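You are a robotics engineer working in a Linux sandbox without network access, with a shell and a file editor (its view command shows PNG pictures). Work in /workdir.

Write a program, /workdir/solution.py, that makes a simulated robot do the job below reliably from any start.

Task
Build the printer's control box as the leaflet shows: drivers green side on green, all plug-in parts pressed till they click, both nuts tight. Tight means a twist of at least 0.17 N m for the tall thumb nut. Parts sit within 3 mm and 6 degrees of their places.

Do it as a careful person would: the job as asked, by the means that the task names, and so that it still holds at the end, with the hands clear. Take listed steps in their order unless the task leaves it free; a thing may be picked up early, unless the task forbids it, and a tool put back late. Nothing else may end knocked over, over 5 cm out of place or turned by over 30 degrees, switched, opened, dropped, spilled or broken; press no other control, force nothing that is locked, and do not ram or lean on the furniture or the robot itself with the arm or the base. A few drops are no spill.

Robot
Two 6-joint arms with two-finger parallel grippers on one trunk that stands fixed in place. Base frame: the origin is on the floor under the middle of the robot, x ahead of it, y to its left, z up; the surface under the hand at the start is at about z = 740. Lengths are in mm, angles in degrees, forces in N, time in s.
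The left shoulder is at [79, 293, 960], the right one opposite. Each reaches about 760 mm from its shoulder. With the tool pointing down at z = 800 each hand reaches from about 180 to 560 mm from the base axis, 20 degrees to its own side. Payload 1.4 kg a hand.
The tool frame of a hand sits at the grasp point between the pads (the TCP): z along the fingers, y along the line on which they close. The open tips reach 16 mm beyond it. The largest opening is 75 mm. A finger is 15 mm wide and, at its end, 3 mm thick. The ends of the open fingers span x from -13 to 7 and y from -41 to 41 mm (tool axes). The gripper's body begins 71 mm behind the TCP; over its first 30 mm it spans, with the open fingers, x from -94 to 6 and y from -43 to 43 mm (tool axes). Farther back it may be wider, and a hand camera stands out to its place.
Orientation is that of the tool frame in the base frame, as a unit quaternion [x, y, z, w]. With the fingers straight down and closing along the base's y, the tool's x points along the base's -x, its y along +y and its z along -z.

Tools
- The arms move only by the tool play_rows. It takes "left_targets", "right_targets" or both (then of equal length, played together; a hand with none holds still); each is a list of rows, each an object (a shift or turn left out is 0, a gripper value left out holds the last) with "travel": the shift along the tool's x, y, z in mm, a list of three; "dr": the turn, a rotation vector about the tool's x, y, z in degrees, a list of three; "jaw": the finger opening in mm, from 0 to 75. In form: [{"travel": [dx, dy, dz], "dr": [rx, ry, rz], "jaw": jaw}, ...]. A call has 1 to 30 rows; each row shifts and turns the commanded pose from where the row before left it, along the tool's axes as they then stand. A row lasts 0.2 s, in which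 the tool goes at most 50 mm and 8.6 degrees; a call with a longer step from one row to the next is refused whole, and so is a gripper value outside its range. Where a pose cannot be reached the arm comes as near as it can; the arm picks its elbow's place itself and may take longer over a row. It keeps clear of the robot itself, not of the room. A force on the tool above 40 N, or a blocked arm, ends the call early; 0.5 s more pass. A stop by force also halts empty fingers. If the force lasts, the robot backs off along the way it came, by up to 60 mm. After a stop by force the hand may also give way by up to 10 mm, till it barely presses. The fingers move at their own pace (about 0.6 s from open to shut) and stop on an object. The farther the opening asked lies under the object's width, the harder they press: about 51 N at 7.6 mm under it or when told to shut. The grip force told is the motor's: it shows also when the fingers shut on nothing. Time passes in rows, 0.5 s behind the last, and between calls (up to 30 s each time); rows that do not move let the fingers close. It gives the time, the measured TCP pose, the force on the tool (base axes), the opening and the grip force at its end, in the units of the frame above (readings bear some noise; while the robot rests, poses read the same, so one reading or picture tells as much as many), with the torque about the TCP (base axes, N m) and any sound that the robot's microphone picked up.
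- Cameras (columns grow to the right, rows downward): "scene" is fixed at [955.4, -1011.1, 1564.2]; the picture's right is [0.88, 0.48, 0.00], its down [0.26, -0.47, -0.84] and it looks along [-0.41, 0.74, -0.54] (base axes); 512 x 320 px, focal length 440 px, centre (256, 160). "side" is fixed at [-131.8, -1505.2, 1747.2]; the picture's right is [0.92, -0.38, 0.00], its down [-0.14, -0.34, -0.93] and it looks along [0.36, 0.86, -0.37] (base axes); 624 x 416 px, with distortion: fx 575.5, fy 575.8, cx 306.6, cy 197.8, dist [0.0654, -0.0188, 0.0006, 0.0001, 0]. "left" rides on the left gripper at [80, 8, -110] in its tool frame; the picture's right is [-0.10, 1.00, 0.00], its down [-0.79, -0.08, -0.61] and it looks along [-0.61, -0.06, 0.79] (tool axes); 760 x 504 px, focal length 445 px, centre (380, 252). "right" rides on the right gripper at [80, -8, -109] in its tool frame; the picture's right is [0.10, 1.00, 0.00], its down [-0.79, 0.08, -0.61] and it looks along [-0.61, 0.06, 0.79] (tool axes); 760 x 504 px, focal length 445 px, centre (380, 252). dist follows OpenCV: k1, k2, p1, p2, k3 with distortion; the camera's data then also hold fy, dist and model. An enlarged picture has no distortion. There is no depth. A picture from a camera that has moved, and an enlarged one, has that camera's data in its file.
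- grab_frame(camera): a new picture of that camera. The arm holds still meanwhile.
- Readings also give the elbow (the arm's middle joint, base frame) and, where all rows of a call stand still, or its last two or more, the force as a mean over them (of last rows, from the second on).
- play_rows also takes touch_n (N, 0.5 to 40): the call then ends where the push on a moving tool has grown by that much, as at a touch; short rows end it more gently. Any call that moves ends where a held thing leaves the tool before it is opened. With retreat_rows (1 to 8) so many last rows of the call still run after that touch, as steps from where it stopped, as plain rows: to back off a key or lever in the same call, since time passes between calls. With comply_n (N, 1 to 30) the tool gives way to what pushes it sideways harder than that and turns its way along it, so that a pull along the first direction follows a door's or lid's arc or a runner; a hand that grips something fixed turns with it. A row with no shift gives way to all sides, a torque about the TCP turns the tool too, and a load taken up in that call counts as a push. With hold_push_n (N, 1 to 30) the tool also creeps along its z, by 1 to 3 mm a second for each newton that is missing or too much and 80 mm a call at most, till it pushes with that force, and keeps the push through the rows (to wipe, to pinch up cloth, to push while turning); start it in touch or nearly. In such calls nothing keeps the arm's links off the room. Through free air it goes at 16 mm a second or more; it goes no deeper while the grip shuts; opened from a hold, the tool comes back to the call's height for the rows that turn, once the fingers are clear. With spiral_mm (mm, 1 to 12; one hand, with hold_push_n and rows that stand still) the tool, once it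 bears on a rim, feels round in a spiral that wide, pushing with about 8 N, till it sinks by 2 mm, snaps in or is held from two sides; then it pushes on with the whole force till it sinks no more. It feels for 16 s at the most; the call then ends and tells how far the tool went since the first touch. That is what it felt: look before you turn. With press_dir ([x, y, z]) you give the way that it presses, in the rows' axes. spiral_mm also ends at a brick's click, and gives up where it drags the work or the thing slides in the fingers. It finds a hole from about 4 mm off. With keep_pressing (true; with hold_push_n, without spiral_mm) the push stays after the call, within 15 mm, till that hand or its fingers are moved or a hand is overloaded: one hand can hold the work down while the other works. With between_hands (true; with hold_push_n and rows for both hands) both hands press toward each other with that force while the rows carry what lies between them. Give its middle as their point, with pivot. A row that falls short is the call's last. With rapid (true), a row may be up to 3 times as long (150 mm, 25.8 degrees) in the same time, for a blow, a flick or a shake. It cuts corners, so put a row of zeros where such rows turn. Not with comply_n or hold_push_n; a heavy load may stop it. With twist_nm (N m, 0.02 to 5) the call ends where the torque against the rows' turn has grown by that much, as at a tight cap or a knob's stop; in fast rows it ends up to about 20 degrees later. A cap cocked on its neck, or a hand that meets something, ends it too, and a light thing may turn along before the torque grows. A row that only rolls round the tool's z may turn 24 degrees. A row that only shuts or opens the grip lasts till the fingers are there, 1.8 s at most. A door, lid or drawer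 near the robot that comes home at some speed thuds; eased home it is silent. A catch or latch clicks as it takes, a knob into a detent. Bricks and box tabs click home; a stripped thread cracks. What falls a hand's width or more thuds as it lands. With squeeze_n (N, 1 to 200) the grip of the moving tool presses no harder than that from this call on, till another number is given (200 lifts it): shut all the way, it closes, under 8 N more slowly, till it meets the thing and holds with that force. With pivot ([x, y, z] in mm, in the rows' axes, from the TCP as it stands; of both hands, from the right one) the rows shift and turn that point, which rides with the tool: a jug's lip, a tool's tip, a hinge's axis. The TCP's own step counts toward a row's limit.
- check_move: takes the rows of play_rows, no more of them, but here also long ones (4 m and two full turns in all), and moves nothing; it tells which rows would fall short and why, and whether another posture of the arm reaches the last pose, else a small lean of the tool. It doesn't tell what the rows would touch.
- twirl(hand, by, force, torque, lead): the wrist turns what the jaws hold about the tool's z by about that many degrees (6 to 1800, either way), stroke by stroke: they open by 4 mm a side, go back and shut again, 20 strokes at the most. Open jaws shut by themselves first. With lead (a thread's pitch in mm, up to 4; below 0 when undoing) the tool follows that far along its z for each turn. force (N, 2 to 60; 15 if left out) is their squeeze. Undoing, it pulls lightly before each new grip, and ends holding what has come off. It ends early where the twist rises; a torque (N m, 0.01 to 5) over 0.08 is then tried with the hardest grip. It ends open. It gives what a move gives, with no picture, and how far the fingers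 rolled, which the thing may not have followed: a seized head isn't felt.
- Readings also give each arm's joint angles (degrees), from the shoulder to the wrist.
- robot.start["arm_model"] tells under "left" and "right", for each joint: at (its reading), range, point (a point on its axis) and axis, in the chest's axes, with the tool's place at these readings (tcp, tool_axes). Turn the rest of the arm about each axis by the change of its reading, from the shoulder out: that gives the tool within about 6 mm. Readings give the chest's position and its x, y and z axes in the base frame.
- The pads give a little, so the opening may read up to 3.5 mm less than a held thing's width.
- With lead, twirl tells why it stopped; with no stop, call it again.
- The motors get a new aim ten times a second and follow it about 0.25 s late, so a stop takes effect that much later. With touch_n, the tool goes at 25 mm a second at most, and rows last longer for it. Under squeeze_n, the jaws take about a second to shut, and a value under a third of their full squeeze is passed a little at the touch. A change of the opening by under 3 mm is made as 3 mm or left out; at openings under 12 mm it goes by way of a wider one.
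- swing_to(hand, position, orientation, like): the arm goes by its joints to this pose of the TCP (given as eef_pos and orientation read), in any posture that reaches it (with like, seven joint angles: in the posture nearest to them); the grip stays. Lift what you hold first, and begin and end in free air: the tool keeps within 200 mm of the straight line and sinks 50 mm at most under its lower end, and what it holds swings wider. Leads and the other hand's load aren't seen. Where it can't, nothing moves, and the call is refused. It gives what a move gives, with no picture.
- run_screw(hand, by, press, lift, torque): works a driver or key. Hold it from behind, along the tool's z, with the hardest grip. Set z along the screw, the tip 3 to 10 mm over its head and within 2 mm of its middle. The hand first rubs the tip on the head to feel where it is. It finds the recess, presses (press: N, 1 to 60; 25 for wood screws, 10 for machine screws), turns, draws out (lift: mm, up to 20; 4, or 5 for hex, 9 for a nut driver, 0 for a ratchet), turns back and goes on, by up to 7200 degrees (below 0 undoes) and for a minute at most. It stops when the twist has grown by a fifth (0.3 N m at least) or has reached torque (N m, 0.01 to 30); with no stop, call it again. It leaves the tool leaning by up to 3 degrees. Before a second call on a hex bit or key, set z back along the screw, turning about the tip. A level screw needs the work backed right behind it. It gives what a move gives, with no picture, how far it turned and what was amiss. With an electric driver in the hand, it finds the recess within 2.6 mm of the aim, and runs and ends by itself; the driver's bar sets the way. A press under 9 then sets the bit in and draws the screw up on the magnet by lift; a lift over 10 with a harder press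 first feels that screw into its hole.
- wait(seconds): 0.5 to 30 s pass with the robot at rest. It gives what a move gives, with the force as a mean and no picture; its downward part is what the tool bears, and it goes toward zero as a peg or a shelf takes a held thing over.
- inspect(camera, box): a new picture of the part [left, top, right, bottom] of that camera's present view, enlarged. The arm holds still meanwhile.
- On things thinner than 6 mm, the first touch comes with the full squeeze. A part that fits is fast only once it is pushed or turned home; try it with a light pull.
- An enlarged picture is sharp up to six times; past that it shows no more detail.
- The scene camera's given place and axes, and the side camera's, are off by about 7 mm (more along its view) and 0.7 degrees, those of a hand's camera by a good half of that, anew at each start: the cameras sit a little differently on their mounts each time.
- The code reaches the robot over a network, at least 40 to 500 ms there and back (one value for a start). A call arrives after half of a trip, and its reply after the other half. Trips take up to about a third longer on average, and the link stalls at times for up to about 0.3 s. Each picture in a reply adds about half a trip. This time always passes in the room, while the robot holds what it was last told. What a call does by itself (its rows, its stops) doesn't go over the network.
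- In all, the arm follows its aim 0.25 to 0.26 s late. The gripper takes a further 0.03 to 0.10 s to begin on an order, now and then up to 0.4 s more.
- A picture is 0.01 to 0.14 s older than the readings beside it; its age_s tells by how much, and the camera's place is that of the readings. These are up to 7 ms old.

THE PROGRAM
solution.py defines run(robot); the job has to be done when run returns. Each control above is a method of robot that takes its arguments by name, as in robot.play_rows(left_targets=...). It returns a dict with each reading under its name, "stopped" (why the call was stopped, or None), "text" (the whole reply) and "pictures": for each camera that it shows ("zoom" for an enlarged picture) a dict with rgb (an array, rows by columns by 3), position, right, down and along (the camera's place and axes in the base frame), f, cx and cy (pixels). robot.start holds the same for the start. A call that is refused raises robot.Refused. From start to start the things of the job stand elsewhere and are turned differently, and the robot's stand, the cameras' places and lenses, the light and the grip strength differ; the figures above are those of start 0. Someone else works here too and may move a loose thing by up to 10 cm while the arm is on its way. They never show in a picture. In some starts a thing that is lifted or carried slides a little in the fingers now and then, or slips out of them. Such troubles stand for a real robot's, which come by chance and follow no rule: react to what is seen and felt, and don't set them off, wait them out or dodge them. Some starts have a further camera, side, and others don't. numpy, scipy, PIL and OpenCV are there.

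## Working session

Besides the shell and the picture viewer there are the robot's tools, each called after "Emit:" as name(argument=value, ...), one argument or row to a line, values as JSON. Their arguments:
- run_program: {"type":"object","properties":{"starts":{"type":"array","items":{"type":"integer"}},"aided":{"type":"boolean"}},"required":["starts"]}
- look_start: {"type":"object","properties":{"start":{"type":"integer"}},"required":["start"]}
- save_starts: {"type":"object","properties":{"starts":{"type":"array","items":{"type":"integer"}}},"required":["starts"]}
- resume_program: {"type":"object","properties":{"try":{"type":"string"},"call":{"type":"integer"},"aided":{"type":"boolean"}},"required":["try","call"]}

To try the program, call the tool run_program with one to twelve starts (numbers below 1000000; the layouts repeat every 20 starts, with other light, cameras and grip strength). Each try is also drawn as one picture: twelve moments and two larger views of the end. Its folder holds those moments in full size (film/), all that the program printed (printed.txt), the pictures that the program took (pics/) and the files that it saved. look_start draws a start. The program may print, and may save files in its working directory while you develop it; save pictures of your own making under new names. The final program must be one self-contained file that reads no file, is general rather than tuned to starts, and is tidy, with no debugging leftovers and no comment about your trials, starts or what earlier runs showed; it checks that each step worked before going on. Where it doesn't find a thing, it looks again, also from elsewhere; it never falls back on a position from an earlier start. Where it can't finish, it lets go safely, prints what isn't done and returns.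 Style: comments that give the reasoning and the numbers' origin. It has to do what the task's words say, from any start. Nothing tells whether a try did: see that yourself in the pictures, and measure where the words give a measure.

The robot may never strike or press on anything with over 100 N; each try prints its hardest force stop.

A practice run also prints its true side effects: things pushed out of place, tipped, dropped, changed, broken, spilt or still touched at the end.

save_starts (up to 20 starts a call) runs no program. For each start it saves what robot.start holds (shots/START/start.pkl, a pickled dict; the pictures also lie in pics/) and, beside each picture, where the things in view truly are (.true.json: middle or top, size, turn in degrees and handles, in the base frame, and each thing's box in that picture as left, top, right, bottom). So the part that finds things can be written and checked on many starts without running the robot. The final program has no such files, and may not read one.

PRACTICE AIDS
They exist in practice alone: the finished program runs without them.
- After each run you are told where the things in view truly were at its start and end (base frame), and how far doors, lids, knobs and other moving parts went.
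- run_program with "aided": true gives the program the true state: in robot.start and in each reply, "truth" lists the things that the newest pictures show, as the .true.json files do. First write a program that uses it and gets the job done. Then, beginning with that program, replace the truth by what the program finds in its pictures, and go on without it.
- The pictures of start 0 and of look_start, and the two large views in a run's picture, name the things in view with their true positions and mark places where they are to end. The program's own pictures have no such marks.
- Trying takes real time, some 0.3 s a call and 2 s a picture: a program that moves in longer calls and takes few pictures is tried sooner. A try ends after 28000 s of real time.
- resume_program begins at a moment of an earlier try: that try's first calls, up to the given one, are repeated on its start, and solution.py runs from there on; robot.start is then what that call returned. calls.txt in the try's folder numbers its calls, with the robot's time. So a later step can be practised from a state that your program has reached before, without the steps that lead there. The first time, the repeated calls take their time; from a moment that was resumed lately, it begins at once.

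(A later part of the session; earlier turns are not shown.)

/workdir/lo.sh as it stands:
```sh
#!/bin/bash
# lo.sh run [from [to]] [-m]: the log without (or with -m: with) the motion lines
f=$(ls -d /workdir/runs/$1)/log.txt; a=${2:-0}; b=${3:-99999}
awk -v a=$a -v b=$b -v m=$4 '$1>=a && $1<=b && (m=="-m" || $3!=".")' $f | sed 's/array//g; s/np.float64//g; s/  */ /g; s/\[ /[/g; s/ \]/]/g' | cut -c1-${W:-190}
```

```bash
cd /workdir; W=260 ./lo.sh 031_start1013 737 776 -m; cat src/20_arm.py
```

```text
 737 1220 measure l hood OK q0.82 a0.76 n581 moved(tool) [0.3 -0.5 0.1] [-0.2 -0.1 0.4] vs truth [-0.4 1.4 -3.9] yaw -148/-147 tilt 1/0 
 737 1220 peck 0 thumb nut 0.9 6.7 off [-0.8 0.2 6.7] [-0.2 0.2 0.5] votes 0.00
 737 1220 == checkpoint 737 inserted thumb nut
 738 1229 . l 10 d [0.6 2.3 -0.3] {'hold_push_n': 3, 'press_dir': [0.24929745977348722, -0.014579440793687183, 0.9683172085926336]} at [463.4 144.6 811.7] F [0.8 -0.1 3.8] w 22.0 
 739 1230 . l 5 d [0 0 0] {'hold_push_n': 2, 'press_dir': [0.2508073979703425, 0.0030549989904337304, 0.9680321875353705]} at [463.4 144.7 811.9] F [0.3 0.4 2.5] w 22.0 
 740 1232 . l 5 d [0 0 0] {'comply_n': 1} at [463.4 144.7 811.9] F [1.1 0.7 2.1] w 22.0 
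 741 1233 . l 1 d [0 0 0] [32.0] at [461.7 144.4 812.1] F [-1.1 -0.1 0.] w 32.0 
 742 1235 . l 5 d [-1.1 2.1 -44.9] at [449.3 151.3 852.9] F [-0.7 0.6 -0.3] w 32.0 
 742 1235 == checkpoint 742 started
 742 1235 tighten 4.7954203654653105 left 140 11.999999999999988 [342.2 72.5 799.5] [22. 26.2 -94.]
 743 1238 . l 15 d [264.7 213.2 -149.8] at [247.5 442. 970.3] F [-0.4 -0.8 -0.7] w 32.0 
 744 1243 . r 20 d [59. 481.8 181.7] at [335.9 74.2 831.1] F [0.6 0.1 0.8] w 22.0 
 745 1244 . r 1 d [0 0 0] [0] {'squeeze_n': 200} at [335.2 74. 829.9] F [0.3 -0.7 0.] w 0.0 
 746 1245 . r 2 d [-2.8 0.2 19.5] at [341.3 76.5 811.8] F [-0.8 -1.5 0.] w 0.0 
 747 1248 . r 10 d [0 0 0] {'hold_push_n': 5, 'press_dir': [-0.0026590925684234763, -0.34162203588120577, 0.939833662850556]} at [342. 78.8 806.8] F [-0.3 -1.4 6.7] w 0.0 
 748 1249 . r 5 d [0 0 0] {'hold_push_n': 20, 'press_dir': [-0.008837871535108953, -0.3478763504555913, 0.9374987663034164], 'keep_pressing': True} at [340.5 79.4 804.7] F [-3.1 -8.3 20.6] w 0.0 
 749 1253 . l 21 d [-13.7 -357. 80.9] at [418.8 185.5 875.4] F [-1. -0.6 -0.3] w 32.0 left hand out of reach, approached as far as the arm can: row 16 (row 16: the arm would meet the other arm; short by 4.0 mm and 1.0 degrees)
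 750 1255 . swing_to l 0 d [0 0 0] {'position': [250.0, 440.0, 970.0], 'orientation': [0, 1, 0, 0], 'like': [-30.891686407174134, 0.17693438347348225, 0.0, 106.69702270096658, 73.12604291555995, 90.0, -30.891686407174134]} at [250. 441.5 969.7] F [0.2 -0.1 -0.
 751 1256 . l 4 d [0.3 -0.1 -25.] at [249.4 441.5 994.3] F [0.1 -0.2 -0.4] w 32.0 
 752 1257 . l 2 d [0. -0. 0.] at [249.5 441.5 994.3] F [-0.6 0.4 -0.8] w 32.0 
 753 1258 . r 4 d [0.9 8.7 -23.5] at [341.9 78.1 818.3] F [1.4 0.4 -0.4] w 0.0 
 754 1260 . r 3 d [0.4 11.2 -30.6] at [341.8 77.8 850.6] F [0. -0.2 -0.2] w 0.0 
 755 1264 . r 20 d [-75.5 -485. -173.3] at [245.2 -437.4 971.4] F [-0.5 1.3 0.4] w 0.0 
 755 1264 TROUBLE the left hand does not follow
 756 1270 . l 25 d [-204.6 51.4 43.6] at [427.9 254.8 990.2] F [1.2 0.5 0.2] w 32.0 
 757 1271 . l 1 d [0 0 0] [75.0] at [428.4 254.2 989.9] F [-1.1 -0.7 -0.5] w 74.5 
 759 1271 identify l hood OK [409.5 117.7 766.] q0.59 a0.84 n652 low 11 vs truth [1.9 -0.8 -0.7] yaw -151/-150 tilt 1/0
 759 1271 tighten 5.147460620861271 left 140 12.000000000000139 [359.8 56. 801.7] [22. 26.2 -94.]
 760 1280 . l 25 d [204.9 -77.1 -22.7] at [246.5 443.8 969.2] F [-1.3 -1.2 -0.1] w 74.5 
 761 1284 . r 20 d [36.5 476.2 184.2] at [355. 62.8 837.6] F [-0.3 -0.8 0.2] w 0.0 
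 762 1285 . r 1 d [0 0 0] [0] {'squeeze_n': 200} at [355. 62.8 837.6] F [-0.8 -0.4 0.8] w 0.0 
 763 1286 . r 3 d [-5. -6.7 22.9] at [359.6 61.2 812.7] F [-0.9 -1.4 0.5] w 0.0 
 764 1287 . r 2 d [-0.4 0.1 -1.1] at [359.9 61. 813.] F [-0.2 0.1 0.2] w 0.0 
 765 1290 . r 10 d [0 0 0] {'hold_push_n': 5, 'press_dir': [-0.0014698937430598154, -0.34358508806299753, 0.9391204005201497]} at [358.9 61.7 806.6] F [-0.5 -1.4 5.8] w 0.0 
 766 1292 . r 5 d [0 0 0] {'hold_push_n': 20, 'press_dir': [-0.012632611435467655, -0.3461508721332843, 0.938093807062858], 'keep_pressing': True} at [358.1 61.9 803.9] F [-4.6 -8.8 22.2] w 0.0 
 767 1296 . l 22 d [1.7 -356.1 77.9] at [434.2 178.9 872.7] F [-1.5 1.2 0.] w 74.5 left hand out of reach, approached as far as the arm can: row 18 (row 18: the arm would meet the other arm; short by 19.0 mm and 4.0 degrees)
 768 1297 . swing_to l 0 d [0 0 0] {'position': [250.0, 440.0, 970.0], 'orientation': [0, 1, 0, 0], 'like': [-30.891686407174134, 0.17693438347348225, 0.0, 106.69702270096658, 73.12604291555995, 90.0, -30.891686407174134]} at [250.5 441. 969.4] F [0.8 0.3 0.6]
 769 1299 . l 4 d [0.2 0. -25.] at [249.8 440.4 994.3] F [-0.3 -0.6 -0.4] w 74.5 
 770 1300 . l 2 d [0. 0. 0.] at [249.8 440.4 994.3] F [-0.7 -0.9 -0.6] w 74.5 
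 771 1301 . r 4 d [0.9 8.5 -23.6] at [358.6 61.6 817.6] F [0. -0.5 -0.6] w 0.0 
 772 1302 . r 3 d [0.5 11.2 -31.3] at [358.3 61.1 849.7] F [0. -0.4 -1.5] w 0.0 
 773 1307 . r 20 d [-59.9 -473.2 -175.8] at [246.9 -437.3 973.1] F [-0.8 0.6 0.2] w 0.0 
 773 1307 TROUBLE the left hand does not follow
 774 1311 . l 14 d [-58.4 -334.1 -2.9] at [242. 98.4 995.5] F [0.2 0.9 -0.8] w 74.5 
 776 1311 identify l hood OK [376. 96.9 766.] q0.61 a0.94 n557 low 11 vs truth [2.4 -0.7 -1.5] yaw 30/-150 tilt 0/0
 776 1311 tighten 5.133623635368629 left 140 12.000000000000139 [360.7 56.8 800.6] [22. 26.2 -94.]


# ---------------------------------------------------------------------------
# Kinematics
# ---------------------------------------------------------------------------

TABLE = 740
DOWN = np.diag([-1.0, 1.0, -1.0])
# The arms stand on a plate: the x of its front, and the z of its underside and top.
PLATE = 152, 800, 848


class Arm:
    """One arm, with the lengths and ranges of robot.start["arm_model"]; side is 1 (left) or -1.

    The readings miss the true pose by some degrees. That is taken as an offset in each joint
    and a shift of the arm's foot, which calibrate() finds from pictures.
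    """

    SHOULDER, UPPER, FORE, KINK, WRIST = 20, 264, 245, 60, 74
    TOOL = np.array([44, 0, 166.3])
    # The elbow stays 20 degrees (8 mm) short of straight and the fifth joint 15 short of its ends,
    # since the tool is hard to steer there. The first joint keeps the arm ahead of the mast.
    LOW = np.array([-85, -88, 34, -88, 17, -118])
    HIGH = np.array([78, 118, 175, 88, 163, 118])
    # The robot keeps balls like these (x, y, z, radius) round camera, wrist, body and fingertips off itself.
    # They, the plate and the radii in clearance() are fitted to what check_move refuses.
    BALLS = np.array([[84, 0, -121, 33], [-43, 0, -200, 47], [-54, 0, -110, 50]] + [
        [x, side * y, z, radius] for side in (1, -1)
        for x, y, z, radius in ((-82, 48, -62, 32), (-44, 44, -45, 34), (-9, 45, -55, 35), (-2, 35, 5, 26))])
    HULL = BALLS[:, :3]

    def __init__(self, side):
        self.side, self.foot = side, np.array([60, 300 * side, 960.0])
        self.offsets, self.foot_shift = np.zeros(6), np.zeros(3)

    def forward(self, q):
        """The pose that is read at these joint angles."""
        R, at = np.eye(3), self.foot
        for vector, link in ((-self.side * q[0] * Z, self.SHOULDER * X), (q[1] * Y, self.UPPER * Z),
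                             ((q[2] - 90) * Y, self.FORE * X + self.KINK * Z), (q[3] * Y, self.WRIST * X)):
            R = R @ turn(vector)
            at = at + R @ link
        R = R @ turn(self.side * (q[4] - 90) * Z) @ turn(-self.side * q[5] * X) @ turn(90 * Y)
        return pose(R, at + R @ self.TOOL)

    def inverse(self, T):
        """Joint angles for a read pose, or a stack of them; beyond reach the elbow comes out straight."""
        wrist = T[..., :3, 3] - T[..., :3, :3] @ self.TOOL - self.foot
        swing = np.arctan2(wrist[..., 1], wrist[..., 0])
        out = np.stack([np.cos(swing), np.sin(swing), 0 * swing], -1)
        y, z = (((v * out).sum(-1), (v * np.cross(Z, out)).sum(-1), v[..., 2])
                for v in (T[..., :3, 1], T[..., :3, 2]))
        yaw = np.arcsin(np.clip(z[1], -1, 1))
        pitch = (np.arctan2(-z[2], z[0]) + np.pi / 2) % (2 * np.pi) - np.pi / 2
        cos, sin = np.cos(pitch), np.sin(pitch)
        roll = np.arctan2(sin * y[0] + cos * y[2], np.cos(yaw) * y[1] - np.sin(yaw) * (cos * y[0] - sin * y[2]))
        far = (wrist * out).sum(-1) - self.SHOULDER - self.WRIST * cos
        high = wrist[..., 2] + self.WRIST * sin
        a, b, c = self.UPPER, np.hypot(self.FORE, self.KINK), np.hypot(far, high)
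        lean = np.arctan2(far, high) - np.arccos(np.clip((a * a + c * c - b * b) / (2 * a * c), -1, 1))
        bend = np.arccos(np.clip((c * c - a * a - b * b) / (2 * a * b), -1, 1)) + np.arctan2(self.KINK, self.FORE)
        return np.degrees(np.stack([-self.side * swing, lean, bend, pitch - lean - bend + np.pi / 2,
                                    np.pi / 2 + self.side * yaw, -self.side * roll], -1))

    def true_pose(self, q):
        return shift(self.foot_shift) @ self.forward(q + self.offsets)

    def joints(self, T):
        """The joint readings at which the tool truly has pose T."""
        return self.inverse(shift(-self.foot_shift) @ T) - self.offsets

    def nearest(self, T):
        """The joints within their ranges that come nearest to T: the TCP keeps its place, the attitude gives way."""
        def misses(q):
            off = inv(T) @ self.true_pose(q)
            return np.r_[off[:3, 3], turn_of(off) / 3]

        wanted, bounds = self.joints(T), (self.LOW - [0, 0, 2, 0, 6, 0], self.HIGH + [0, 0, 0, 0, 6, 0])
        q = np.clip(wanted, *bounds)
        return q if (q == wanted).all() else least_squares(misses, q, bounds=bounds, method='dogbox', max_nfev=8).x

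    def placed(self, q, at):
        """The pose with the TCP at this point, and the tool standing to the arm's plane as at these joints."""
        T = self.true_pose(q)
        old, new = (turn(self.side * q[0] * Z) @ (point - self.foot) for point in (T[:3, 3], at))
        swing = heading(new) - np.degrees(np.arcsin(np.clip(old[1] / norm(new[:2]), -1, 1)))
        return pose(turn(swing * Z) @ T[:3, :3], at)

    def clearance(self, T):
        """How far the hand at this pose, or at each of a stack, is from the plate, the shoulder and the upper arm."""
        swing, lean = np.moveaxis(np.radians(self.joints(T)[..., None, :2] * [-self.side, 1]), -1, 0)
        out = np.stack([np.cos(swing), np.sin(swing), 0 * swing], -1)
        upper = np.sin(lean)[..., None] * out + np.cos(lean)[..., None] * Z
        balls = carry_each(T, self.HULL)
        x, z = balls[..., 0] - PLATE[0], np.maximum(PLATE[1] - balls[..., 2], balls[..., 2] - PLATE[2])
        gaps = [np.where((x > 0) & (z > 0), np.hypot(x, z), np.maximum(x, z))]
        for start, way, length, radius in ((self.foot, -Z, 80, 45),
                                           (self.foot + self.SHOULDER * out, upper, self.UPPER, 35)):
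            along = np.clip(((balls - start) * way).sum(-1, keepdims=True), 0, length)
            gaps.append(norm(balls - start - along * way, axis=-1) - radius)
        return (np.min(gaps, axis=0) - self.BALLS[:, 3]).min(-1)

    def cleared(self, T, least):
        """T, shifted in small steps until the hand has this much clearance."""
        for _ in range(20):
            if self.clearance(T) >= least:
                break
            poses = np.array([shift(5 * way) @ T for way in (X, Y, -Y, Z)])
            T = poses[self.clearance(poses).argmax()]
        return T

    def line(self, A, B):
        """Poses from A to B: straight, but no nearer to the robot's body than at the ends."""
        least = min(self.clearance(A), self.clearance(B), 12) - 0.1
        return [self.cleared(blend(A, B, share), least) for share in np.linspace(0, 1, int(gap(A, B)[0] / 25) + 2)[1:]]

    def room(self, T):
        """How many degrees the tightest joint has left at this true pose; below 0 it is out of reach.
        A degree is worth about 3 mm, and so the hand's clearance counts too."""
        q = self.joints(T)
        return np.minimum(np.minimum(q - self.LOW, self.HIGH - q).min(-1), 1.5 + self.clearance(T) / 3)


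def calibrate(sightings):
    """Fit both arms' errors to sightings (arm, joints, pose in the tool's frame) of one resting thing.

    Returns how far (mm) each sighting then lies from the others.
    """
    arms = list(dict.fromkeys(arm for arm, _, _ in sightings))
    arm, q, seen = sightings[0]
    start = arm.true_pose(q) @ seen

    def misses(x):
        thing, rows, doubts = start @ shift(x[:3]) @ spin(x[3:6]), [], []
        for arm, values in zip(arms, x[6:].reshape(-1, 9)):
            arm.offsets, arm.foot_shift = values[:6], values[6:]
            # The light wrist joints err most, and with the tool down the TCP is read within some mm.
            plain = pose(DOWN, arm.foot + [350, -100 * arm.side, -160])
            doubts += [arm.offsets / [1, 1, 1, 4, 4, 4], (arm.true_pose(arm.inverse(plain)) - plain)[:3, 3] / 4]
        for arm, q, seen in sightings:
            # One sighting from 330 mm is good to about 1.2 mm and 0.4 degrees.
            off = inv(thing) @ arm.true_pose(q) @ seen
            rows.append(np.r_[off[:3, 3] / 1.2, turn_of(off) / 0.4])
        return np.concatenate(rows + doubts)

    x = least_squares(misses, np.zeros(6 + 9 * len(arms))).x
    x = least_squares(misses, x, loss='cauchy', f_scale=2).x
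    return 1.2 * norm(misses(x)[:6 * len(sightings)].reshape(-1, 6)[:, :3], axis=1)
```

```bash
cd /workdir; cat src/80_plan.py; grep -h "would meet the other" runs/0[23]*/log.txt | wc -l; grep -l "would meet the other" runs/0[23]*/log.txt | while read f; do echo $f $(grep -c "would meet the other" $f); done
```

```text
# ---------------------------------------------------------------------------
# Planning: which hand takes a part how, and how it is turned by passing it from hand to hand.
# Costs are on one scale, on which a handover counts 10; what can't be done costs infinity.
# ---------------------------------------------------------------------------

# The fingers come up to a part this far from it on each side, and look first from this far back.
PLAY, STANDOFF = 4, 45
# Laying a part down and finding it again costs about two handovers; from a handy place the worst part to
# turn, a flat fuse, then costs 50.
RELAY, FROM_HANDY = 20, 50
# A nut is started on its thread by this many degrees before it is let go.
FIRST_TURN = 60


def reach_cost(hand, *stacks):
    """The cost of being in each of several poses: near a joint's end the soft arm falls short."""
    room = np.min([hand.arm.room(poses) for poses in stacks], axis=0)
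    return np.where(room > 2, 0.04 * over(14, room) ** 2, np.inf)


def tilt_of(poses):
    return np.degrees(np.arccos(np.clip(-poses[..., 2, 2], -1, 1)))


def crowding(bench, part, T, width):
    """The cost of the hand's nearness, at pose T, to the other parts, the leaflet and unknown ground."""
    hand = gripper(round(width), PLAY)
    skin, least = carry(T, hand.skin), 10
    for other in bench.parts:
        if other is not part and norm(other.middle - T[:3, 3]) < other.kind.shape.radius + 110:
            bulk, back = other.kind.bulk, inv(other.T)
            least = min(least, (bulk.clearance(carry(back, skin)) - hand.slack).min(),
                        hand.clearance(carry(inv(T) @ other.T, bulk.points)).min())
    if bench.overstep(skin) > 10:
        return np.inf
    beyond = bench.beyond(skin[skin[:, 2] < TABLE + Hand.TRAVEL]).max(initial=0)
    return over(3.5, least) ** 2 + over(beyond, 15) ** 1.5 / 25 + 0.3 * over(bench.overstep(skin), -10)


def pick_options(hand, part):
    """For each grasp of a lying part, its cost and the tool's pose in the part's frame.

    The hand may lean sideways a little, since the part lines up with the pads as they shut,
    and may stay higher to keep the fingertips above whatever the part lies on.
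    """
    grasps, floor = part.kind.grasps, part.corners[:, 2].min()
    costs, chosen = np.full(len(grasps), np.inf), [None] * len(grasps)
    for skew in (0, -8, 8, -16, 16):
        poses = part.T @ np.array([grasp.T for grasp in grasps]) @ shift(12 * Z) @ spin(skew * X) @ shift(-12 * Z)
        lift = np.array([over(floor + 0.7, carry(T, gripper(round(grasp.width), PLAY).corners)[:, 2].min())
                         for T, grasp in zip(poses, grasps)])
        poses[:, 2, 3] += lift
        rough = (reach_cost(hand, poses, poses @ shift(-STANDOFF * Z)) + (tilt_of(poses) / 22) ** 2
                 + (skew / 6) ** 2 + 0.6 * lift ** 2 + [grasp.cost for grasp in grasps])
        for i, grasp in enumerate(grasps):
            if rough[i] < costs[i] and lift[i] < grasp.depth + 1 and tilt_of(poses[i]) < 55:
                cost = (rough[i] + crowding(hand.bench, part, poses[i], grasp.width)
                        + 18 * sum(map(grasp.likeness, part.failed)))
                if cost < costs[i]:
                    costs[i], chosen[i] = cost, inv(part.T) @ poses[i]
    return costs, chosen


def finish_options(hand, part, grasps, seat, check=True):
    """For each grasp, the cost of setting the part on its seat with it, and the best of the part's twins."""
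    kind, costs, own = part.kind, [], np.array([grasp.cost for grasp in grasps])
    for twin in kind.twins:
        poses = seat @ twin @ np.array([grasp.T for grasp in grasps])
        stacks = [poses, shift(30 * Z) @ poses]
        if kind is NUT:
            stacks += [seat @ spin(-share * FIRST_TURN * Z) @ inv(seat) @ poses for share in (0.5, 1)]
        cost = reach_cost(hand, *stacks) + (tilt_of(poses) / kind.lean) ** 2 * 9 + own
        cost[(tilt_of(poses) > kind.lean) | (own >= IN_PASSING)] = np.inf
        for i in np.flatnonzero(np.isfinite(cost) & check):
            near = crowding(hand.bench, part, poses[i], grasps[i].width)
            cost[i] += near if near < 9 else np.inf
        costs.append(cost)
    return np.min(costs, axis=0), [kind.twins[i] for i in np.argmin(costs, axis=0)]


def lookout(watcher, T):
    """The pose from which a hand sees most of what the other holds at pose T, from its own side and well clear.
    Each try gets another line of sight, since the lamp's glare may spoil one."""
    hand = watcher.other
    points = carry(T @ inv(hand.hold.T), hand.load.kind.bulk.points[::9])
    poses = np.vstack([watcher.viewpoints(points.mean(0), distance, steep=30) for distance in (290, 330, 370, 410)])
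    eyes, balls = (poses @ watcher.mount)[:, :3, 3], np.vstack([carry(T, Arm.HULL) + z * Z for z in (0, 45, 90)])
    apart = (norm(carry_each(poses, Arm.HULL)[:, :, None] - balls, axis=3)
             - Arm.BALLS[:, 3:] - np.tile(Arm.BALLS[:, 3], 3))
    beside = (carry_each(poses, -Arm.TOOL[None])[:, 0] - carry(T, -Arm.TOOL))[:, 1] * watcher.arm.side
    behind = np.array([hidden(points - eye, [(fingers(round(hand.opening)), shift(-eye) @ T)]) for eye in eyes])
    costs = (reach_cost(watcher, poses) + (over(60, apart.min((1, 2))) / 10) ** 2 + (over(220, beside) / 30) ** 2
             + norm(eyes - T[:3, 3], axis=1) / 40 - 15 * (coverage(watcher, poses, points, steep=20) & ~behind).mean(1))
    best = (costs + sum(8 * (norm(eyes - eye, axis=1) < 110) for eye in watcher.bench.lookouts)).argmin()
    watcher.bench.lookouts.append(eyes[best])
    return poses[best]


def holding_option(hand, hood, seat):
    """How this hand best presses on the hood (at that pose) while the other turns the nut on this seat: cost and pose.

    The turning hand sweeps a cone, from 25 mm round its tips to 110 mm round its body. This hand
    has to keep out of that, and its wrist on its own side. It presses between the fan and the hood's
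    rim, but 20 mm or more from the hood's end, or the box would tip.
    """
    stud = (hood @ seat)[:3, 3]
    places = carry(hood, [[-np.sign(seat[0, 3]) * x, y, 34]
                          for x, y in ((52, 0), (48, -27), (48, 27), (0, -35), (0, 35))])
    poses = stack(np.tile(ATTITUDES, (len(places), 1, 1)), np.repeat(places, len(ATTITUDES), axis=0)) @ shift(-TIP * Z)
    costs = reach_cost(hand, poses, shift(30 * Z) @ poses) + (tilt_of(poses) / 30) ** 2
    poses, costs = poses[np.isfinite(costs)], costs[np.isfinite(costs)]
    if not len(poses):
        return np.inf, None
    skin = carry_each(poses, gripper(0).skin)
    clear = (norm((skin - stud)[..., :2], axis=2) - np.interp(skin[..., 2] - stud[2], (31, 105), (25, 110))).min(1)
    beside = (carry_each(poses, -hand.arm.TOOL[None])[:, 0, 1] - stud[1]) * hand.arm.side
    costs += (over(50, clear) / 20) ** 2 + (over(160, beside) / 40) ** 2 + 0.3 * over(hand.bench.overstep(skin), -10)
    costs[(clear < 5) | (beside < 50) | (carry(inv(hood), skin)[..., 2].min(1) < 34 - 6)] = np.inf
    return costs.min(), poses[costs.argmin()]


def turning_option(hand, hood, seat):
    """How this hand best turns the nut on this seat: cost, its pose in the hood's frame as a stroke begins,
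    and the stroke's degrees. Far out it has to lean, and to make do with short strokes.

    The pads are 41 mm over the seat, more if they lean: on the knob from the first turn to the last,
    with the lowest corner of their tips 6 mm over the hood's top.
    """
    options = []
    for lean in (0, 12, 24):
        grasps = np.array([seat @ pose(turn(-yaw * Z) @ DOWN @ turn(-lean * Y), (41 + lean / 8) * Z) @ shift([1, 0, -9])
                           for yaw in range(0, 360, 10)])
        poses = hood @ grasps
        costs = (reach_cost(hand, poses, poses @ shift(-STANDOFF * Z))
                 + 0.1 * over(hand.bench.overstep(carry_each(poses, Arm.HULL)), -10))
        for stroke in (60, 100, 140):
            total = (np.max([np.roll(costs, -k) for k in range(stroke // 10 + 1)], axis=0)
                     + (lean / 12) ** 2 + 140 / stroke)
            options.append((total.min(), grasps[total.argmin()], stroke))
    return min(options, key=lambda option: option[0])


def fastening_plan(bench, hood, seat):
    """The best way to tighten the nut on this seat: cost, turning hand, its grasp, stroke, and the other's pose."""
    plans = [(np.inf, None, None, None, None)]
    for hand in bench.hands:
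        cost, grasp, stroke = turning_option(hand, hood, seat)
        if np.isfinite(cost):
            more, holder = holding_option(hand.other, hood, seat)
            plans.append((cost + more, hand, grasp, stroke, holder))
    return min(plans, key=lambda plan: plan[0])


def shown(kind, give, takes):
    """For each taking grasp, the share of the part that its camera sees past the giver's fingers."""
    back, middle = inv(give.T), kind.shape.middle
    eyes = carry(back, [carry(take.T, [80, 0, -125]) for take in takes])
    points = carry(back, middle + 0.7 * (kind.bulk.corners - middle))
    return np.mean([fingers(round(give.width)).cast(point, eyes - point)[0] > 1 for point in points], axis=0)


def pass_costs(kind, gives, takes, spare=0.8):
    """The cost of passing a part from each of some grasps to each of others: the hands must not touch."""
    def nearest(these, those):
        hands = [gripper(round(grasp.width), PLAY) for grasp in those]
        skin = np.vstack([carry(grasp.T, hand.skin) for grasp, hand in zip(those, hands)])
        slack = np.concatenate([hand.slack for hand in hands])
        first = np.cumsum([0] + [len(hand.skin) for hand in hands[:-1]])
        gaps = (gripper(round(grasp.width), PLAY).clearance(carry(inv(grasp.T), skin)) - slack for grasp in these)
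        return np.array([np.minimum.reduceat(row, first) for row in gaps])

    least = nearest(gives, takes)
    least = np.minimum(least, (least if gives is takes else nearest(takes, gives)).T)
    # The wrists can't bend far enough for the hands to face each other squarely.
    a, b = (np.array([grasp.T[:3, 2] for grasp in grasps]) for grasps in (gives, takes))
    apart = np.degrees(np.arccos(np.clip(a @ b.T, -1, 1)))
    cost = 10 + 1.5 * over(4, least) ** 2 + 0.4 * over(apart, 150) + [grasp.cost for grasp in takes]
    cost += 60 * over(0.5, np.array([shown(kind, give, takes) for give in gives]))
    return np.where((least > spare) & (apart < 167), cost, np.inf)


@functools.lru_cache(None)
def pass_table(kind):
    return pass_costs(kind, kind.grasps, kind.grasps)


def meeting_poses(giver):
    """Poses in which a hand can hold a part out to the other, midway between them and well over the table."""
    places = giver.bench.random.uniform([340, -140, 870], [450, 110, 1010], (16000, 3))
    poses = stack(Rotation.from_quat(giver.bench.random.normal(size=(len(places), 4))).as_matrix(), places)
    poses = poses[poses[:, 1, 2] * giver.arm.side < 0.2]
    return poses[np.isfinite(meeting_cost(giver, poses))]


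def meeting_cost(hand, poses):
    cost = reach_cost(hand, poses, poses @ shift(-STANDOFF * Z)) + 4 * over(poses[:, 1, 2] * hand.arm.side, -0.3)
    fine = np.flatnonzero(np.isfinite(cost))
    points = carry_each(poses[fine], gripper(30).corners)
    cost[fine[(points[..., 2].min(1) < TABLE + Hand.TRAVEL) | (hand.bench.overstep(points) > 0)]] = np.inf
    return cost


def meeting(giver, poses, relative):
    """The best of the giver's poses for a taker that stands so relative to it: low, lest a part falls far,
    and away from the table's near edge and from the box."""
    cost = (meeting_cost(giver, poses) + meeting_cost(giver.other, poses @ relative)
            + (poses[:, 2, 3] - 870) / 70 + (450 - poses[:, 0, 3]) / 70
            + over(130, norm((poses - giver.bench.top.T)[:, :2, 3], axis=1)) / 30)
    return cost.min(), poses[cost.argmin()]


def costs_to_go(bench, part, seat):
    """For each hand and grasp, the cost from there to the seat, by three handovers at most."""
    finish = {hand: finish_options(hand, part, part.kind.grasps, seat)[0] for hand in bench.hands}
    costs = finish
    for _ in range(3 * part.kind.small):
        costs = {hand: np.minimum(finish[hand], (pass_table(part.kind) + costs[hand.other]).min(1))
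                 for hand in bench.hands}
    return costs


def handiness(kind, poses, to_go):
    """For each pose in which a part may be let go, about what it will cost to take it anew and set it in.
    It topples onto the face that is lowest."""
    ups = poses[:, 2, :3]
    faces = np.eye(3)[np.abs(ups).argmax(1)] * np.sign(ups)
    lying = stack([T[:3, :3] @ align(face, up) for T, face, up in zip(poses, faces, ups)],
                  carry_each(poses, kind.shape.middle[None])[:, 0] * [1, 1, 0] + (TABLE + kind.rise) * Z)
    tools = (lying @ shift(-kind.shape.middle))[:, None] @ np.array([grasp.T for grasp in kind.grasps])
    leaning = np.where(tilt_of(tools) < 50, (tilt_of(tools) / 15) ** 2, np.inf) + [grasp.cost for grasp in kind.grasps]
    rows, costs = np.arange(len(poses)), []
    for hand, onward in to_go.items():
        for best in np.argsort(leaning + onward, axis=1).T[:10]:
            chosen = tools[rows, best]
            costs.append(leaning[rows, best] + onward[best] + reach_cost(hand, chosen, chosen @ shift(-STANDOFF * Z))
                         + over(hand.bench.overstep(carry_each(chosen, gripper(30).corners)), -10))
    return np.min(costs, axis=0)


def resting_place(hand, to_go=None):
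    """Where a hand best sets its load down: on free and smooth ground and, given the costs to go, handy
    for the hand that has to take it next. Returns what the part will cost from there, and the tool's pose."""
    bench, part = hand.bench, hand.load
    # Well inside the table's near edge, short of the leaflet, and between the shoulders.
    cells = ((CELLS[:, 0] > 360) & (CELLS[:, 0] < max(bench.ground[:, 0].max() - 60, 380))
             & (np.abs(CELLS[:, 1]) < 330))
    places, turns = CELLS[cells], ATTITUDES[tilt_of(ATTITUDES) < 25]
    taken = np.vstack([carry(other.T, other.kind.bulk.points) for other in bench.parts if other is not part])
    free = np.minimum(norm(places[:, None, :2] - taken[:, :2], axis=2).min(1), part.kind.shape.radius + 60)
    free -= 25 * ramp(bench.roughness[cells], 0.1, 0.3) + bench.random.uniform(0, 4, len(free))
    # The hand that takes it next needs known ground under its body, which reaches 94 mm to one side.
    free -= 0.3 * over(bench.beyond(places), -94)
    poses = stack(np.tile(turns, (len(places), 1, 1)), np.repeat(places + 40 * Z, len(turns), axis=0))
    tipped = tilt_of(poses @ inv(hand.hold.T) @ flip(X)) * (not part.kind.small)
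    costs = reach_cost(hand, poses) + tilt_of(poses) / 5 + tipped - np.repeat(free, len(turns))
    later, fine = np.zeros(len(poses)), np.isfinite(costs)
    if to_go:
        later[fine] = np.minimum(handiness(part.kind, poses[fine] @ inv(hand.hold.T), to_go), 2 * FROM_HANDY)
    best = (costs + later).argmin()
    return later[best], poses[best]


def case_options(bench, case, loads, seats):
    """Where the case may be pulled to, as (cost of the move, cost of the work there, hand, grasp, pose).

    It only goes toward the robot, along the lane in which it stands, and may be turned. loads are
    the large parts that are still to be put on, with their seats, and seats those of the nuts. The
    plug-in parts need no reckoning: where a hand can turn both nuts, it reaches the sockets between them.
    """
    picks = {(hand, part): pick_options(hand, part)[0]
             for hand in bench.hands for part in [case] + [p for p, _ in loads]}

    def work(T):
        cost = sum((2 if part.kind is CARD else 1)
                   * min((picks[hand, part] + finish_options(hand, part, part.kind.grasps, T @ seat, False)[0]).min()
                         for hand in bench.hands).clip(0, 60) for part, seat in loads)
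        return cost + sum(min(40, fastening_plan(bench, T @ HOOD_SEAT, seat)[0]) for seat in seats)

    def shoving(way):
        points = np.vstack([np.zeros((1, 3))] + [part.corners for part in bench.parts if part not in bench.built])
        least = min(CASE.bulk.clearance(carry(inv(T), points * [1, 1, 0] + (TABLE + 7) * Z)).min() for T in way)
        return min(0.7 * over(22, least), 20)

    options, (x, y, z) = [(0, work(case.T), None, None, case.T)], case.T[:3, 3]
    grasps = np.array([grasp.T for grasp in CASE.grasps])
    # No nearer than x = 390, so that it stays wholly on the table.
    for goal_x, yaw in itertools.product({min(x, 390), min(x, 420), min(x, 450)}, range(-180, 180, 15)):
        goal = pose(turn(yaw * Z) @ case.T[:3, :3], [goal_x, y, z])
        way = [blend(case.T, goal, share) for share in np.linspace(0.1, 1, 10)]
        costs = {hand: picks[hand, case] + reach_cost(hand, *(T @ grasps for T in way),
                                                      goal @ grasps @ shift(-STANDOFF * Z))
                 for hand in bench.hands}
        hand = min(costs, key=lambda hand: costs[hand].min())
        options.append((3 + costs[hand].min() + abs(yaw) / 45 + shoving(way), work(goal),
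                        hand, costs[hand].argmin(), goal))
    return options
27
runs/028_start210/log.txt 1
runs/031_start1013/log.txt 20
runs/031_start413/log.txt 6
```

```bash
cd /workdir; for r in 028_start210 031_start413; do echo == $r; grep -E "would meet the other|tighten|TROUBLE the (left|right) hand" runs/$r/log.txt | sed 's/  */ /g' | cut -c1-260; done; cat one.py; ls runs/031_start1013/ck | tail -12; head -3 runs/031_start1013/calls.txt; sed -n 749,750p runs/031_start1013/calls.txt | cut -c1-400
```

```text
== 028_start210
 731 1316 . l 16 d [ -93.3 -194.9 20.7] at [389.7 112.5 892.7] F [-1.5 1.3 -1.2] w 39.8 left hand out of reach, approached as far as the arm can: row 13 (row 13: the arm would meet the other arm; short by 9.0 mm and 2.0 degrees)
 732 1318 TROUBLE the left hand does not follow
 857 1563 tighten 2.5409070422950335 left 140 1.9090959104164224e-06 [361.9 41.5 798.3] [ 13.6 44.9 -88.3]
1068 2002 tighten 2.521830571138615 right 140 0.0 [452.6 160.4 803.4] [-28.1 -37.6 -88.3]
== 031_start413
 924 1820 tighten 2.7466138015263852 right 140 0.0 [438.4 139.1 803.8] [-28.1 -37.6 -88.3]
1141 2299 tighten 4.110399278909192 left 140 0.0 [334.6 63.4 799.5] [ 22. 26.2 -94. ]
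1148 2318 . l 15 d [-151.2 -343.1 111.9] at [451.6 135.1 857.5] F [-1.7 -0.3 0.2] w 31.9 left hand out of reach, approached as far as the arm can: row 13 (row 13: the arm would meet the other arm; short by 8.0 mm and 1.0 degrees)
1150 2320 . l 2 d [-2.3 -7.6 5.6] at [451.9 135.1 857.1] F [-0.7 0.1 0.9] w 40.1 left hand out of reach, approached as far as the arm can: row 1 (row 1: the arm would meet the other arm; short by 9.0 mm and 2.0 degrees)
1151 2322 . l 2 d [-2. -7.6 5. ] at [451.8 135.1 857.1] F [-0.5 0.5 1.2] w 40.1 left hand out of reach, approached as far as the arm can: row 1 (row 1: the arm would meet the other arm; short by 9.0 mm and 2.0 degrees)
1153 2324 . l 3 d [-1. -7.5 26.3] at [451.8 135.1 857.1] F [-0.2 0.4 0.3] w 40.1 left hand out of reach, approached as far as the arm can: row 1 (row 1: the arm would meet the other arm; short by 13.0 mm and 0.0 degrees)
1154 2325 . l 3 d [-1. -7.5 26.3] at [451.8 134.8 856.1] F [-1.4 0.2 0.3] w 40.1 left hand out of reach, approached as far as the arm can: row 1 (row 1: the arm would meet the other arm; short by 13.0 mm and 0.0 degrees)
1155 2326 . l 4 d [ -0.8 0.5 -25. ] at [451.8 134.9 856.1] F [-0.8 0.3 1.1] w 40.1 left hand out of reach, approached as far as the arm can: row 1 (row 1: the arm would meet the other arm; short by 9.0 mm and 0.0 degrees)
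1160 2339 TROUBLE the left hand does not get to the hood
1167 2351 tighten 4.149437526889196 left 140 0.0 [350.9 40.8 800.2] [ 22. 26.2 -94. ]
import glob
for _f in sorted(glob.glob('/workdir/src/[1-9]*.py')): exec(compile(open(_f).read(),_f,'exec'))
exec(compile(open('/workdir/devtail.py').read().replace("open('log.txt', 'w')","open('/tmp/log.txt','w')").replace("'fits.pkl'","'/tmp/fits.pkl'").replace("'fits","'/tmp/fits").replace("'ck","'/tmp/ck"),'devtail','exec'))
_D['robot']=None;_D['k']=0
def load_ck(run,n): return restore('/workdir/runs/%s/ck/%s.pkl'%(run,n))
512.pkl
519.pkl
614.pkl
633.pkl
641.pkl
658.pkl
674.pkl
679.pkl
721.pkl
737.pkl
742.pkl
91.pkl
1 3.6 s play_rows
2 6.1 s play_rows
3 6.2 s grab_frame
749 1253.2 s play_rows
750 1254.7 s swing_to
```

```bash
cd /workdir; W=200 ./lo.sh 031_start409 533 800 | grep -v " aim " | grep -v "measure . card" | head -120
```

```text
 533 1038 measure l terminal block OK q0.57 a0.95 n181 moved(tool) [-0.8 1. -2.4] [-0.2 -0.7 -0.3] vs truth [-0.3 -1.1 -1.4] yaw 60/60 tilt 1/0 
 533 1038 sits terminal block 0.2 0.3 [-0.2 0.1 -0.6] [0.2 -0. 0.1]
 533 1038 == checkpoint 533 done 6
 533 1038 pick fuse 42.3 right [326.3 -70.3 743.6] w19 pad[-0.1 -1.6 7.9] a-90
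 539 1070 TROUBLE the fuse is turned otherwise than it seemed
 539 1070 pick fuse 42.7 right [323.4 -72.2 742.1] w19 pad[0. -2.5 7.7] a-90
 545 1078 measure r fuse OK q0.56 a0.97 n128 moved(tool) [1.2 -0.1 -0.8] [-0.1 -0.2 0.1] vs truth [1.4 0.3 -1.8] yaw 52/-127 tilt 102/103 
 548 1081 measure r fuse OK q0.49 a0.92 n128 moved(tool) [-0.7 0.6 0.5] [0.3 -0.6 0.2] vs truth [0.5 0.2 -2.4] yaw 52/-127 tilt 101/103 
 550 1084 TROUBLE something is in the way beside the fuse
 550 1084 pick fuse 60.5 right [324.5 -71.8 742.6] w19 pad[0. -2.5 7.7] a-90
 558 1095 measure r fuse OK q0.56 a0.97 n128 moved(tool) [0.1 0.3 0.3] [0.3 -0.7 0.] vs truth [0.8 0.2 -2.9] yaw 53/-127 tilt 101/103 
 561 1098 measure r fuse OK q0.52 a0.93 n128 moved(tool) [0.3 0.1 0.7] [-0.2 -0.5 -0.] vs truth [1.1 -0.2 -3.5] yaw 53/-127 tilt 101/103 
 565 1105 TROUBLE something is in the way beside the fuse
 565 1105 pick fuse 70.0 right [325.1 -72.2 741.5] w19 pad[-0. -1. 0.7] a+105
 573 1121 measure r fuse OK q0.55 a0.98 n110 moved(tool) [2.1 -0.8 -0.6] [0.9 0.1 0.1] vs truth [-1.1 0.5 -1.5] yaw 54/-125 tilt 93/90 
 576 1124 measure r fuse OK q0.59 a0.98 n110 moved(tool) [-1.7 0.3 -0.1] [0.4 1.2 0.3] vs truth [0.4 -0.3 -1.8] yaw 54/-125 tilt 91/90 
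 578 1128 TROUBLE something is in the way beside the fuse
 578 1128 pick fuse 77.0 right [324.4 -71.3 741.2] w19 pad[-0. -2.3 8.] a-90
 584 1142 measure r fuse OK q0.53 a0.98 n128 moved(tool) [0.7 0.1 -0.1] [0.3 -1.1 0.1] vs truth [1.3 -0.4 -2.4] yaw 55/-125 tilt 89/90 
 587 1145 measure r fuse OK q0.54 a0.96 n128 moved(tool) [0.1 0.2 0.2] [0.5 -1.4 0.4] vs truth [1.3 -0.6 -2.6] yaw 54/-125 tilt 87/90 
 589 1148 TROUBLE something is in the way beside the fuse
 589 1148 pick fuse 84.3 left [325.3 -71.6 740.4] w19 pad[0. -3.2 1.4] a+75
 597 1167 measure l fuse OK q0.71 a0.95 n109 moved(tool) [-0.8 1.5 -0.2] [-0.2 -0.8 -0.2] vs truth [2.7 -1.6 -0.6] yaw 54/-125 tilt 89/90 
 600 1170 measure l fuse OK q0.66 a0.92 n109 moved(tool) [1.2 -2. 1.2] [-0.1 -0.6 0.1] vs truth [0.8 -2.7 -2.] yaw 54/-125 tilt 90/90 
 604 1176 TROUBLE something is in the way beside the fuse
 604 1176 pick fuse 88.9 right [324.8 -73.7 741.] w19 pad[-0. -4.5 8.5] a-60
 610 1192 measure r fuse OK q0.67 a0.98 n107 moved(tool) [1.2 0.2 0.3] [-0.1 -0.9 0.1] vs truth [1.8 -2.1 -1.6] yaw 55/-125 tilt 91/90 
 613 1195 measure r fuse OK q0.66 a0.98 n107 moved(tool) [-0.6 0. -0.2] [-0.1 -0.3 0.] vs truth [1.4 -1.8 -1.7] yaw 54/-125 tilt 91/90 
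 622 1207 holding w19 pad[0.2 -7.4 10.2] a-60 finish inf onward 38.1
 622 1207 pass 39.7 w5 pad[0.5 0. 0.1] a+150 [435.3 -74.4 912.8] [21.7 85.1 -47.8]
 637 1242 measure l fuse OK q0.44 a0.70 n136 moved(tool) [-0.2 0.2 0.1] [0.4 0.2 -0.1] vs truth [4.8 -0.3 -0.5] yaw -162/19 tilt 101/100 
 640 1245 measure l fuse OK q0.39 a0.52 n134 moved(tool) [0.3 -0.2 0.] [-0.1 -0. -0.2] vs truth [4.5 -0.6 -0.5] yaw -162/19 tilt 101/100 
 651 1262 holding w5 pad[9.7 0.3 -2.5] a+118 finish inf onward 23.0
 651 1262 pass 24.2 w19 pad[0. 0. 9.] a+0 [447.3 -137.6 949.1] [18.3 -90.2 -39.2]
 657 1279 TROUBLE the fuse is turned otherwise than it seemed
 661 1286 holding w5 pad[0.7 0.2 -0.3] a+159 finish inf onward 13.9
 661 1286 pass 21.0 w19 pad[0. -0.3 9.] a+15 [363.2 -92. 936.5] [6.3 -99.7 -4.5]
 669 1303 measure r fuse OK q0.65 a0.98 n57 moved(tool) [-1.2 0.7 2.1] [0.5 -0.1 0.5] vs truth [1.4 -0.7 0.2] yaw 159/-21 tilt 102/101 
 672 1306 measure r fuse OK q0.68 a0.96 n57 moved(tool) [-0.4 -1.4 -0.] [0.3 0. -0.3] vs truth [2.5 -1.1 1.2] yaw 158/-21 tilt 102/101 
 682 1323 holding w19 pad[0. 0.9 9.5] a+15 finish 1.8 onward 37.4
 682 1323 == checkpoint 682 holding fuse
 684 1330 measure r fuse OK q0.80 a0.98 n46 moved(tool) [0.1 -0. -0.1] [-0. 0.2 0.] vs truth [1.9 0.3 -0.2] yaw -120/60 tilt 1/1 
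 687 1337 measure r fuse OK q0.63 a0.97 n46 moved(tool) [0.1 0. -0.1] [-0. -0.1 0.] vs truth [3.2 0.2 0.8] yaw -120/60 tilt 1/0 
 690 1342 measure r fuse OK q0.46 a0.96 n46 moved(tool) [-0. -0. 0.] [0. -0.2 -0.] vs truth [2.5 -0.9 0.3] yaw -120/60 tilt 1/1 
 696 1350 measure r fuse OK q0.46 a0.93 n36 moved(tool) [0.1 0. -0.] [0. 0.3 -0.] vs truth [3.5 -0.5 -0.3] yaw -120/60 tilt 1/0 
 699 1354 measure r fuse OK q0.36 a0.93 n46 moved(tool) [-0. -0. 0.] [-0. 0.1 0.] vs truth [2.2 -0.6 0.2] yaw -120/60 tilt 1/0 
 702 1360 measure r fuse OK q0.34 a0.87 n36 moved(tool) [0. 0. 0.] [0. -0. -0.] vs truth [3.4 -1.2 0.1] yaw -120/60 tilt 1/0 
 703 1360 peck 0 fuse 0.2 5.4 off [-0.1 0.1 5.4] [0.4 -0. -0.2] votes 0.00
 706 1368 measure r fuse OK q0.35 a0.94 n46 moved(tool) [0. -0. -0.1] [0. 0.4 -0.] vs truth [2.6 -0.5 0.6] yaw -120/60 tilt 1/0 
 711 1377 measure r fuse OK q0.33 a0.86 n46 moved(tool) [0. -0. -0.] [0. -0.3 -0.] vs truth [2.9 -1.1 0.4] yaw -120/60 tilt 1/1 
 714 1385 measure r fuse OK q0.37 a0.81 n36 moved(tool) [0. 0. 0.] [-0. -0.2 0.] vs truth [3.1 -0.7 0.2] yaw -120/60 tilt 2/1 
 715 1385 peck 1 fuse 0.2 5.4 off [-0.1 0.3 5.4] [-0.6 -0. 0.] votes 0.00
 718 1393 measure r fuse OK q0.33 a0.90 n46 moved(tool) [-0.1 -0. -0.] [0. 0.4 -0.] vs truth [2.3 -0.3 1.4] yaw -120/60 tilt 1/1 
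 724 1403 measure r fuse OK q0.33 a0.87 n46 moved(tool) [0. 0. 0.] [0. -0.3 -0.] vs truth [2.2 -1. -0.3] yaw -120/60 tilt 1/1 
 727 1410 measure r fuse OK q0.37 a0.85 n36 moved(tool) [0. 0. 0.] [-0. -0.2 0.] vs truth [2.8 -1.7 0.3] yaw -120/60 tilt 1/0 
 728 1410 peck 2 fuse 0.2 5.5 off [-0.1 0.2 5.5] [0. -0.3 -0.] votes 0.00
 731 1416 measure r fuse OK q0.32 a0.91 n46 moved(tool) [-0. -0. -0.] [0. 0.5 -0.] vs truth [2.6 -0.6 0.6] yaw -120/60 tilt 1/0 
 736 1425 measure r fuse OK q0.33 a0.89 n46 moved(tool) [0. 0. 0.] [-0. -0.4 0.] vs truth [3. -1. 0.3] yaw -120/60 tilt 1/0 
 739 1433 measure r fuse OK q0.37 a0.83 n36 moved(tool) [0. 0. 0.] [-0. -0. 0.] vs truth [3.2 -1.4 -0.1] yaw -120/60 tilt 2/1 
 740 1433 peck 2 fuse 0.2 5.4 off [-0.1 0.2 5.4] [-0.4 -0.1 -0.2] votes 0.00
 743 1439 measure r fuse OK q0.32 a0.86 n46 moved(tool) [-0. -0. 0.] [-0. -0. 0.] vs truth [2.7 -0.7 0.8] yaw -120/60 tilt 2/1 
 747 1447 measure r fuse OK q0.33 a0.88 n46 moved(tool) [0. -0. -0.1] [0. 0.3 -0.] vs truth [2.5 -0.6 0.9] yaw -120/60 tilt 1/1 
 750 1454 measure r fuse OK q0.38 a0.82 n36 moved(tool) [0. 0. 0.] [-0. -0.3 0.] vs truth [2.8 -1.6 -0.1] yaw -120/60 tilt 1/0 
 751 1454 peck 2 fuse 0.2 5.5 off [-0.1 0.2 5.5] [-0.4 -0.1 -0.2] votes 0.00
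 754 1462 measure r fuse OK q0.33 a0.91 n46 moved(tool) [-0. -0. -0.1] [0. 0.3 -0.] vs truth [2.3 -0.3 1.2] yaw -120/60 tilt 1/0 
 760 1473 measure r fuse OK q0.31 a0.88 n46 moved(tool) [0. 0. 0.] [-0. -0.2 0.] vs truth [2.1 -0.6 0.1] yaw -120/60 tilt 1/0 
 763 1480 measure r fuse OK q0.36 a0.86 n36 moved(tool) [-0. 0. 0.] [-0. -0.1 0.] vs truth [3. -1.4 -0.1] yaw -120/60 tilt 1/0 
 764 1480 peck 2 fuse 0.2 5.3 off [0. 0.2 5.3] [0.1 0.2 -0.] votes 0.00
 767 1486 measure r fuse OK q0.35 a0.90 n46 moved(tool) [0. -0. -0.1] [0. 0.3 -0.] vs truth [2.4 -1. 0.5] yaw -120/60 tilt 1/0 
 771 1494 measure r fuse OK q0.32 a0.87 n46 moved(tool) [0. 0. 0.1] [-0. -0.3 0.] vs truth [2.7 -0.7 0.5] yaw -120/60 tilt 1/0 
 774 1501 measure r fuse OK q0.37 a0.83 n36 moved(tool) [0. 0. -0.] [0. 0.2 -0.] vs truth [3.3 -0.8 -0.1] yaw -120/60 tilt 1/1 
 775 1501 peck 2 fuse 0.2 5.5 off [0. 0.2 5.5] [-0.1 0.2 -0.] votes 0.00
 778 1509 measure r fuse OK q0.30 a0.89 n46 moved(tool) [-0. -0. -0.] [-0. 0.4 0.] vs truth [3.1 -0.7 1.2] yaw -120/60 tilt 1/1 
 783 1518 measure r fuse OK q0.33 a0.87 n46 moved(tool) [-0. -0. 0.1] [-0. -0.6 0.] vs truth [2.4 -1.1 0.2] yaw -120/60 tilt 1/1 
 786 1525 measure r fuse OK q0.38 a0.83 n36 moved(tool) [-0. 0. 0.] [-0. -0. 0.] vs truth [2.5 -1.4 -0.4] yaw -120/60 tilt 1/1 
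 787 1525 peck 2 fuse 0.2 5.6 off [0.1 0.2 5.5] [-0.5 0.2 -0.] votes 0.00
 790 1533 measure r fuse OK q0.34 a0.90 n46 moved(tool) [0. -0. -0.1] [0. 0.3 -0.] vs truth [1.3 0.3 1.3] yaw -119/60 tilt 1/0 
 794 1541 measure r fuse OK q0.34 a0.89 n46 moved(tool) [0. 0. -0.1] [-0. 0.1 0.] vs truth [1.9 -0.7 -0.3] yaw -120/60 tilt 1/0 
 797 1549 measure r fuse OK q0.37 a0.86 n36 moved(tool) [0. 0. 0.] [0. 0.1 -0.] vs truth [3.1 -0.9 -0.] yaw -120/60 tilt 0/0 
 798 1549 peck 2 fuse 0.3 5.8 off [-0. 0.2 5.7] [0.6 -0.4 -0.2] votes 0.00
```

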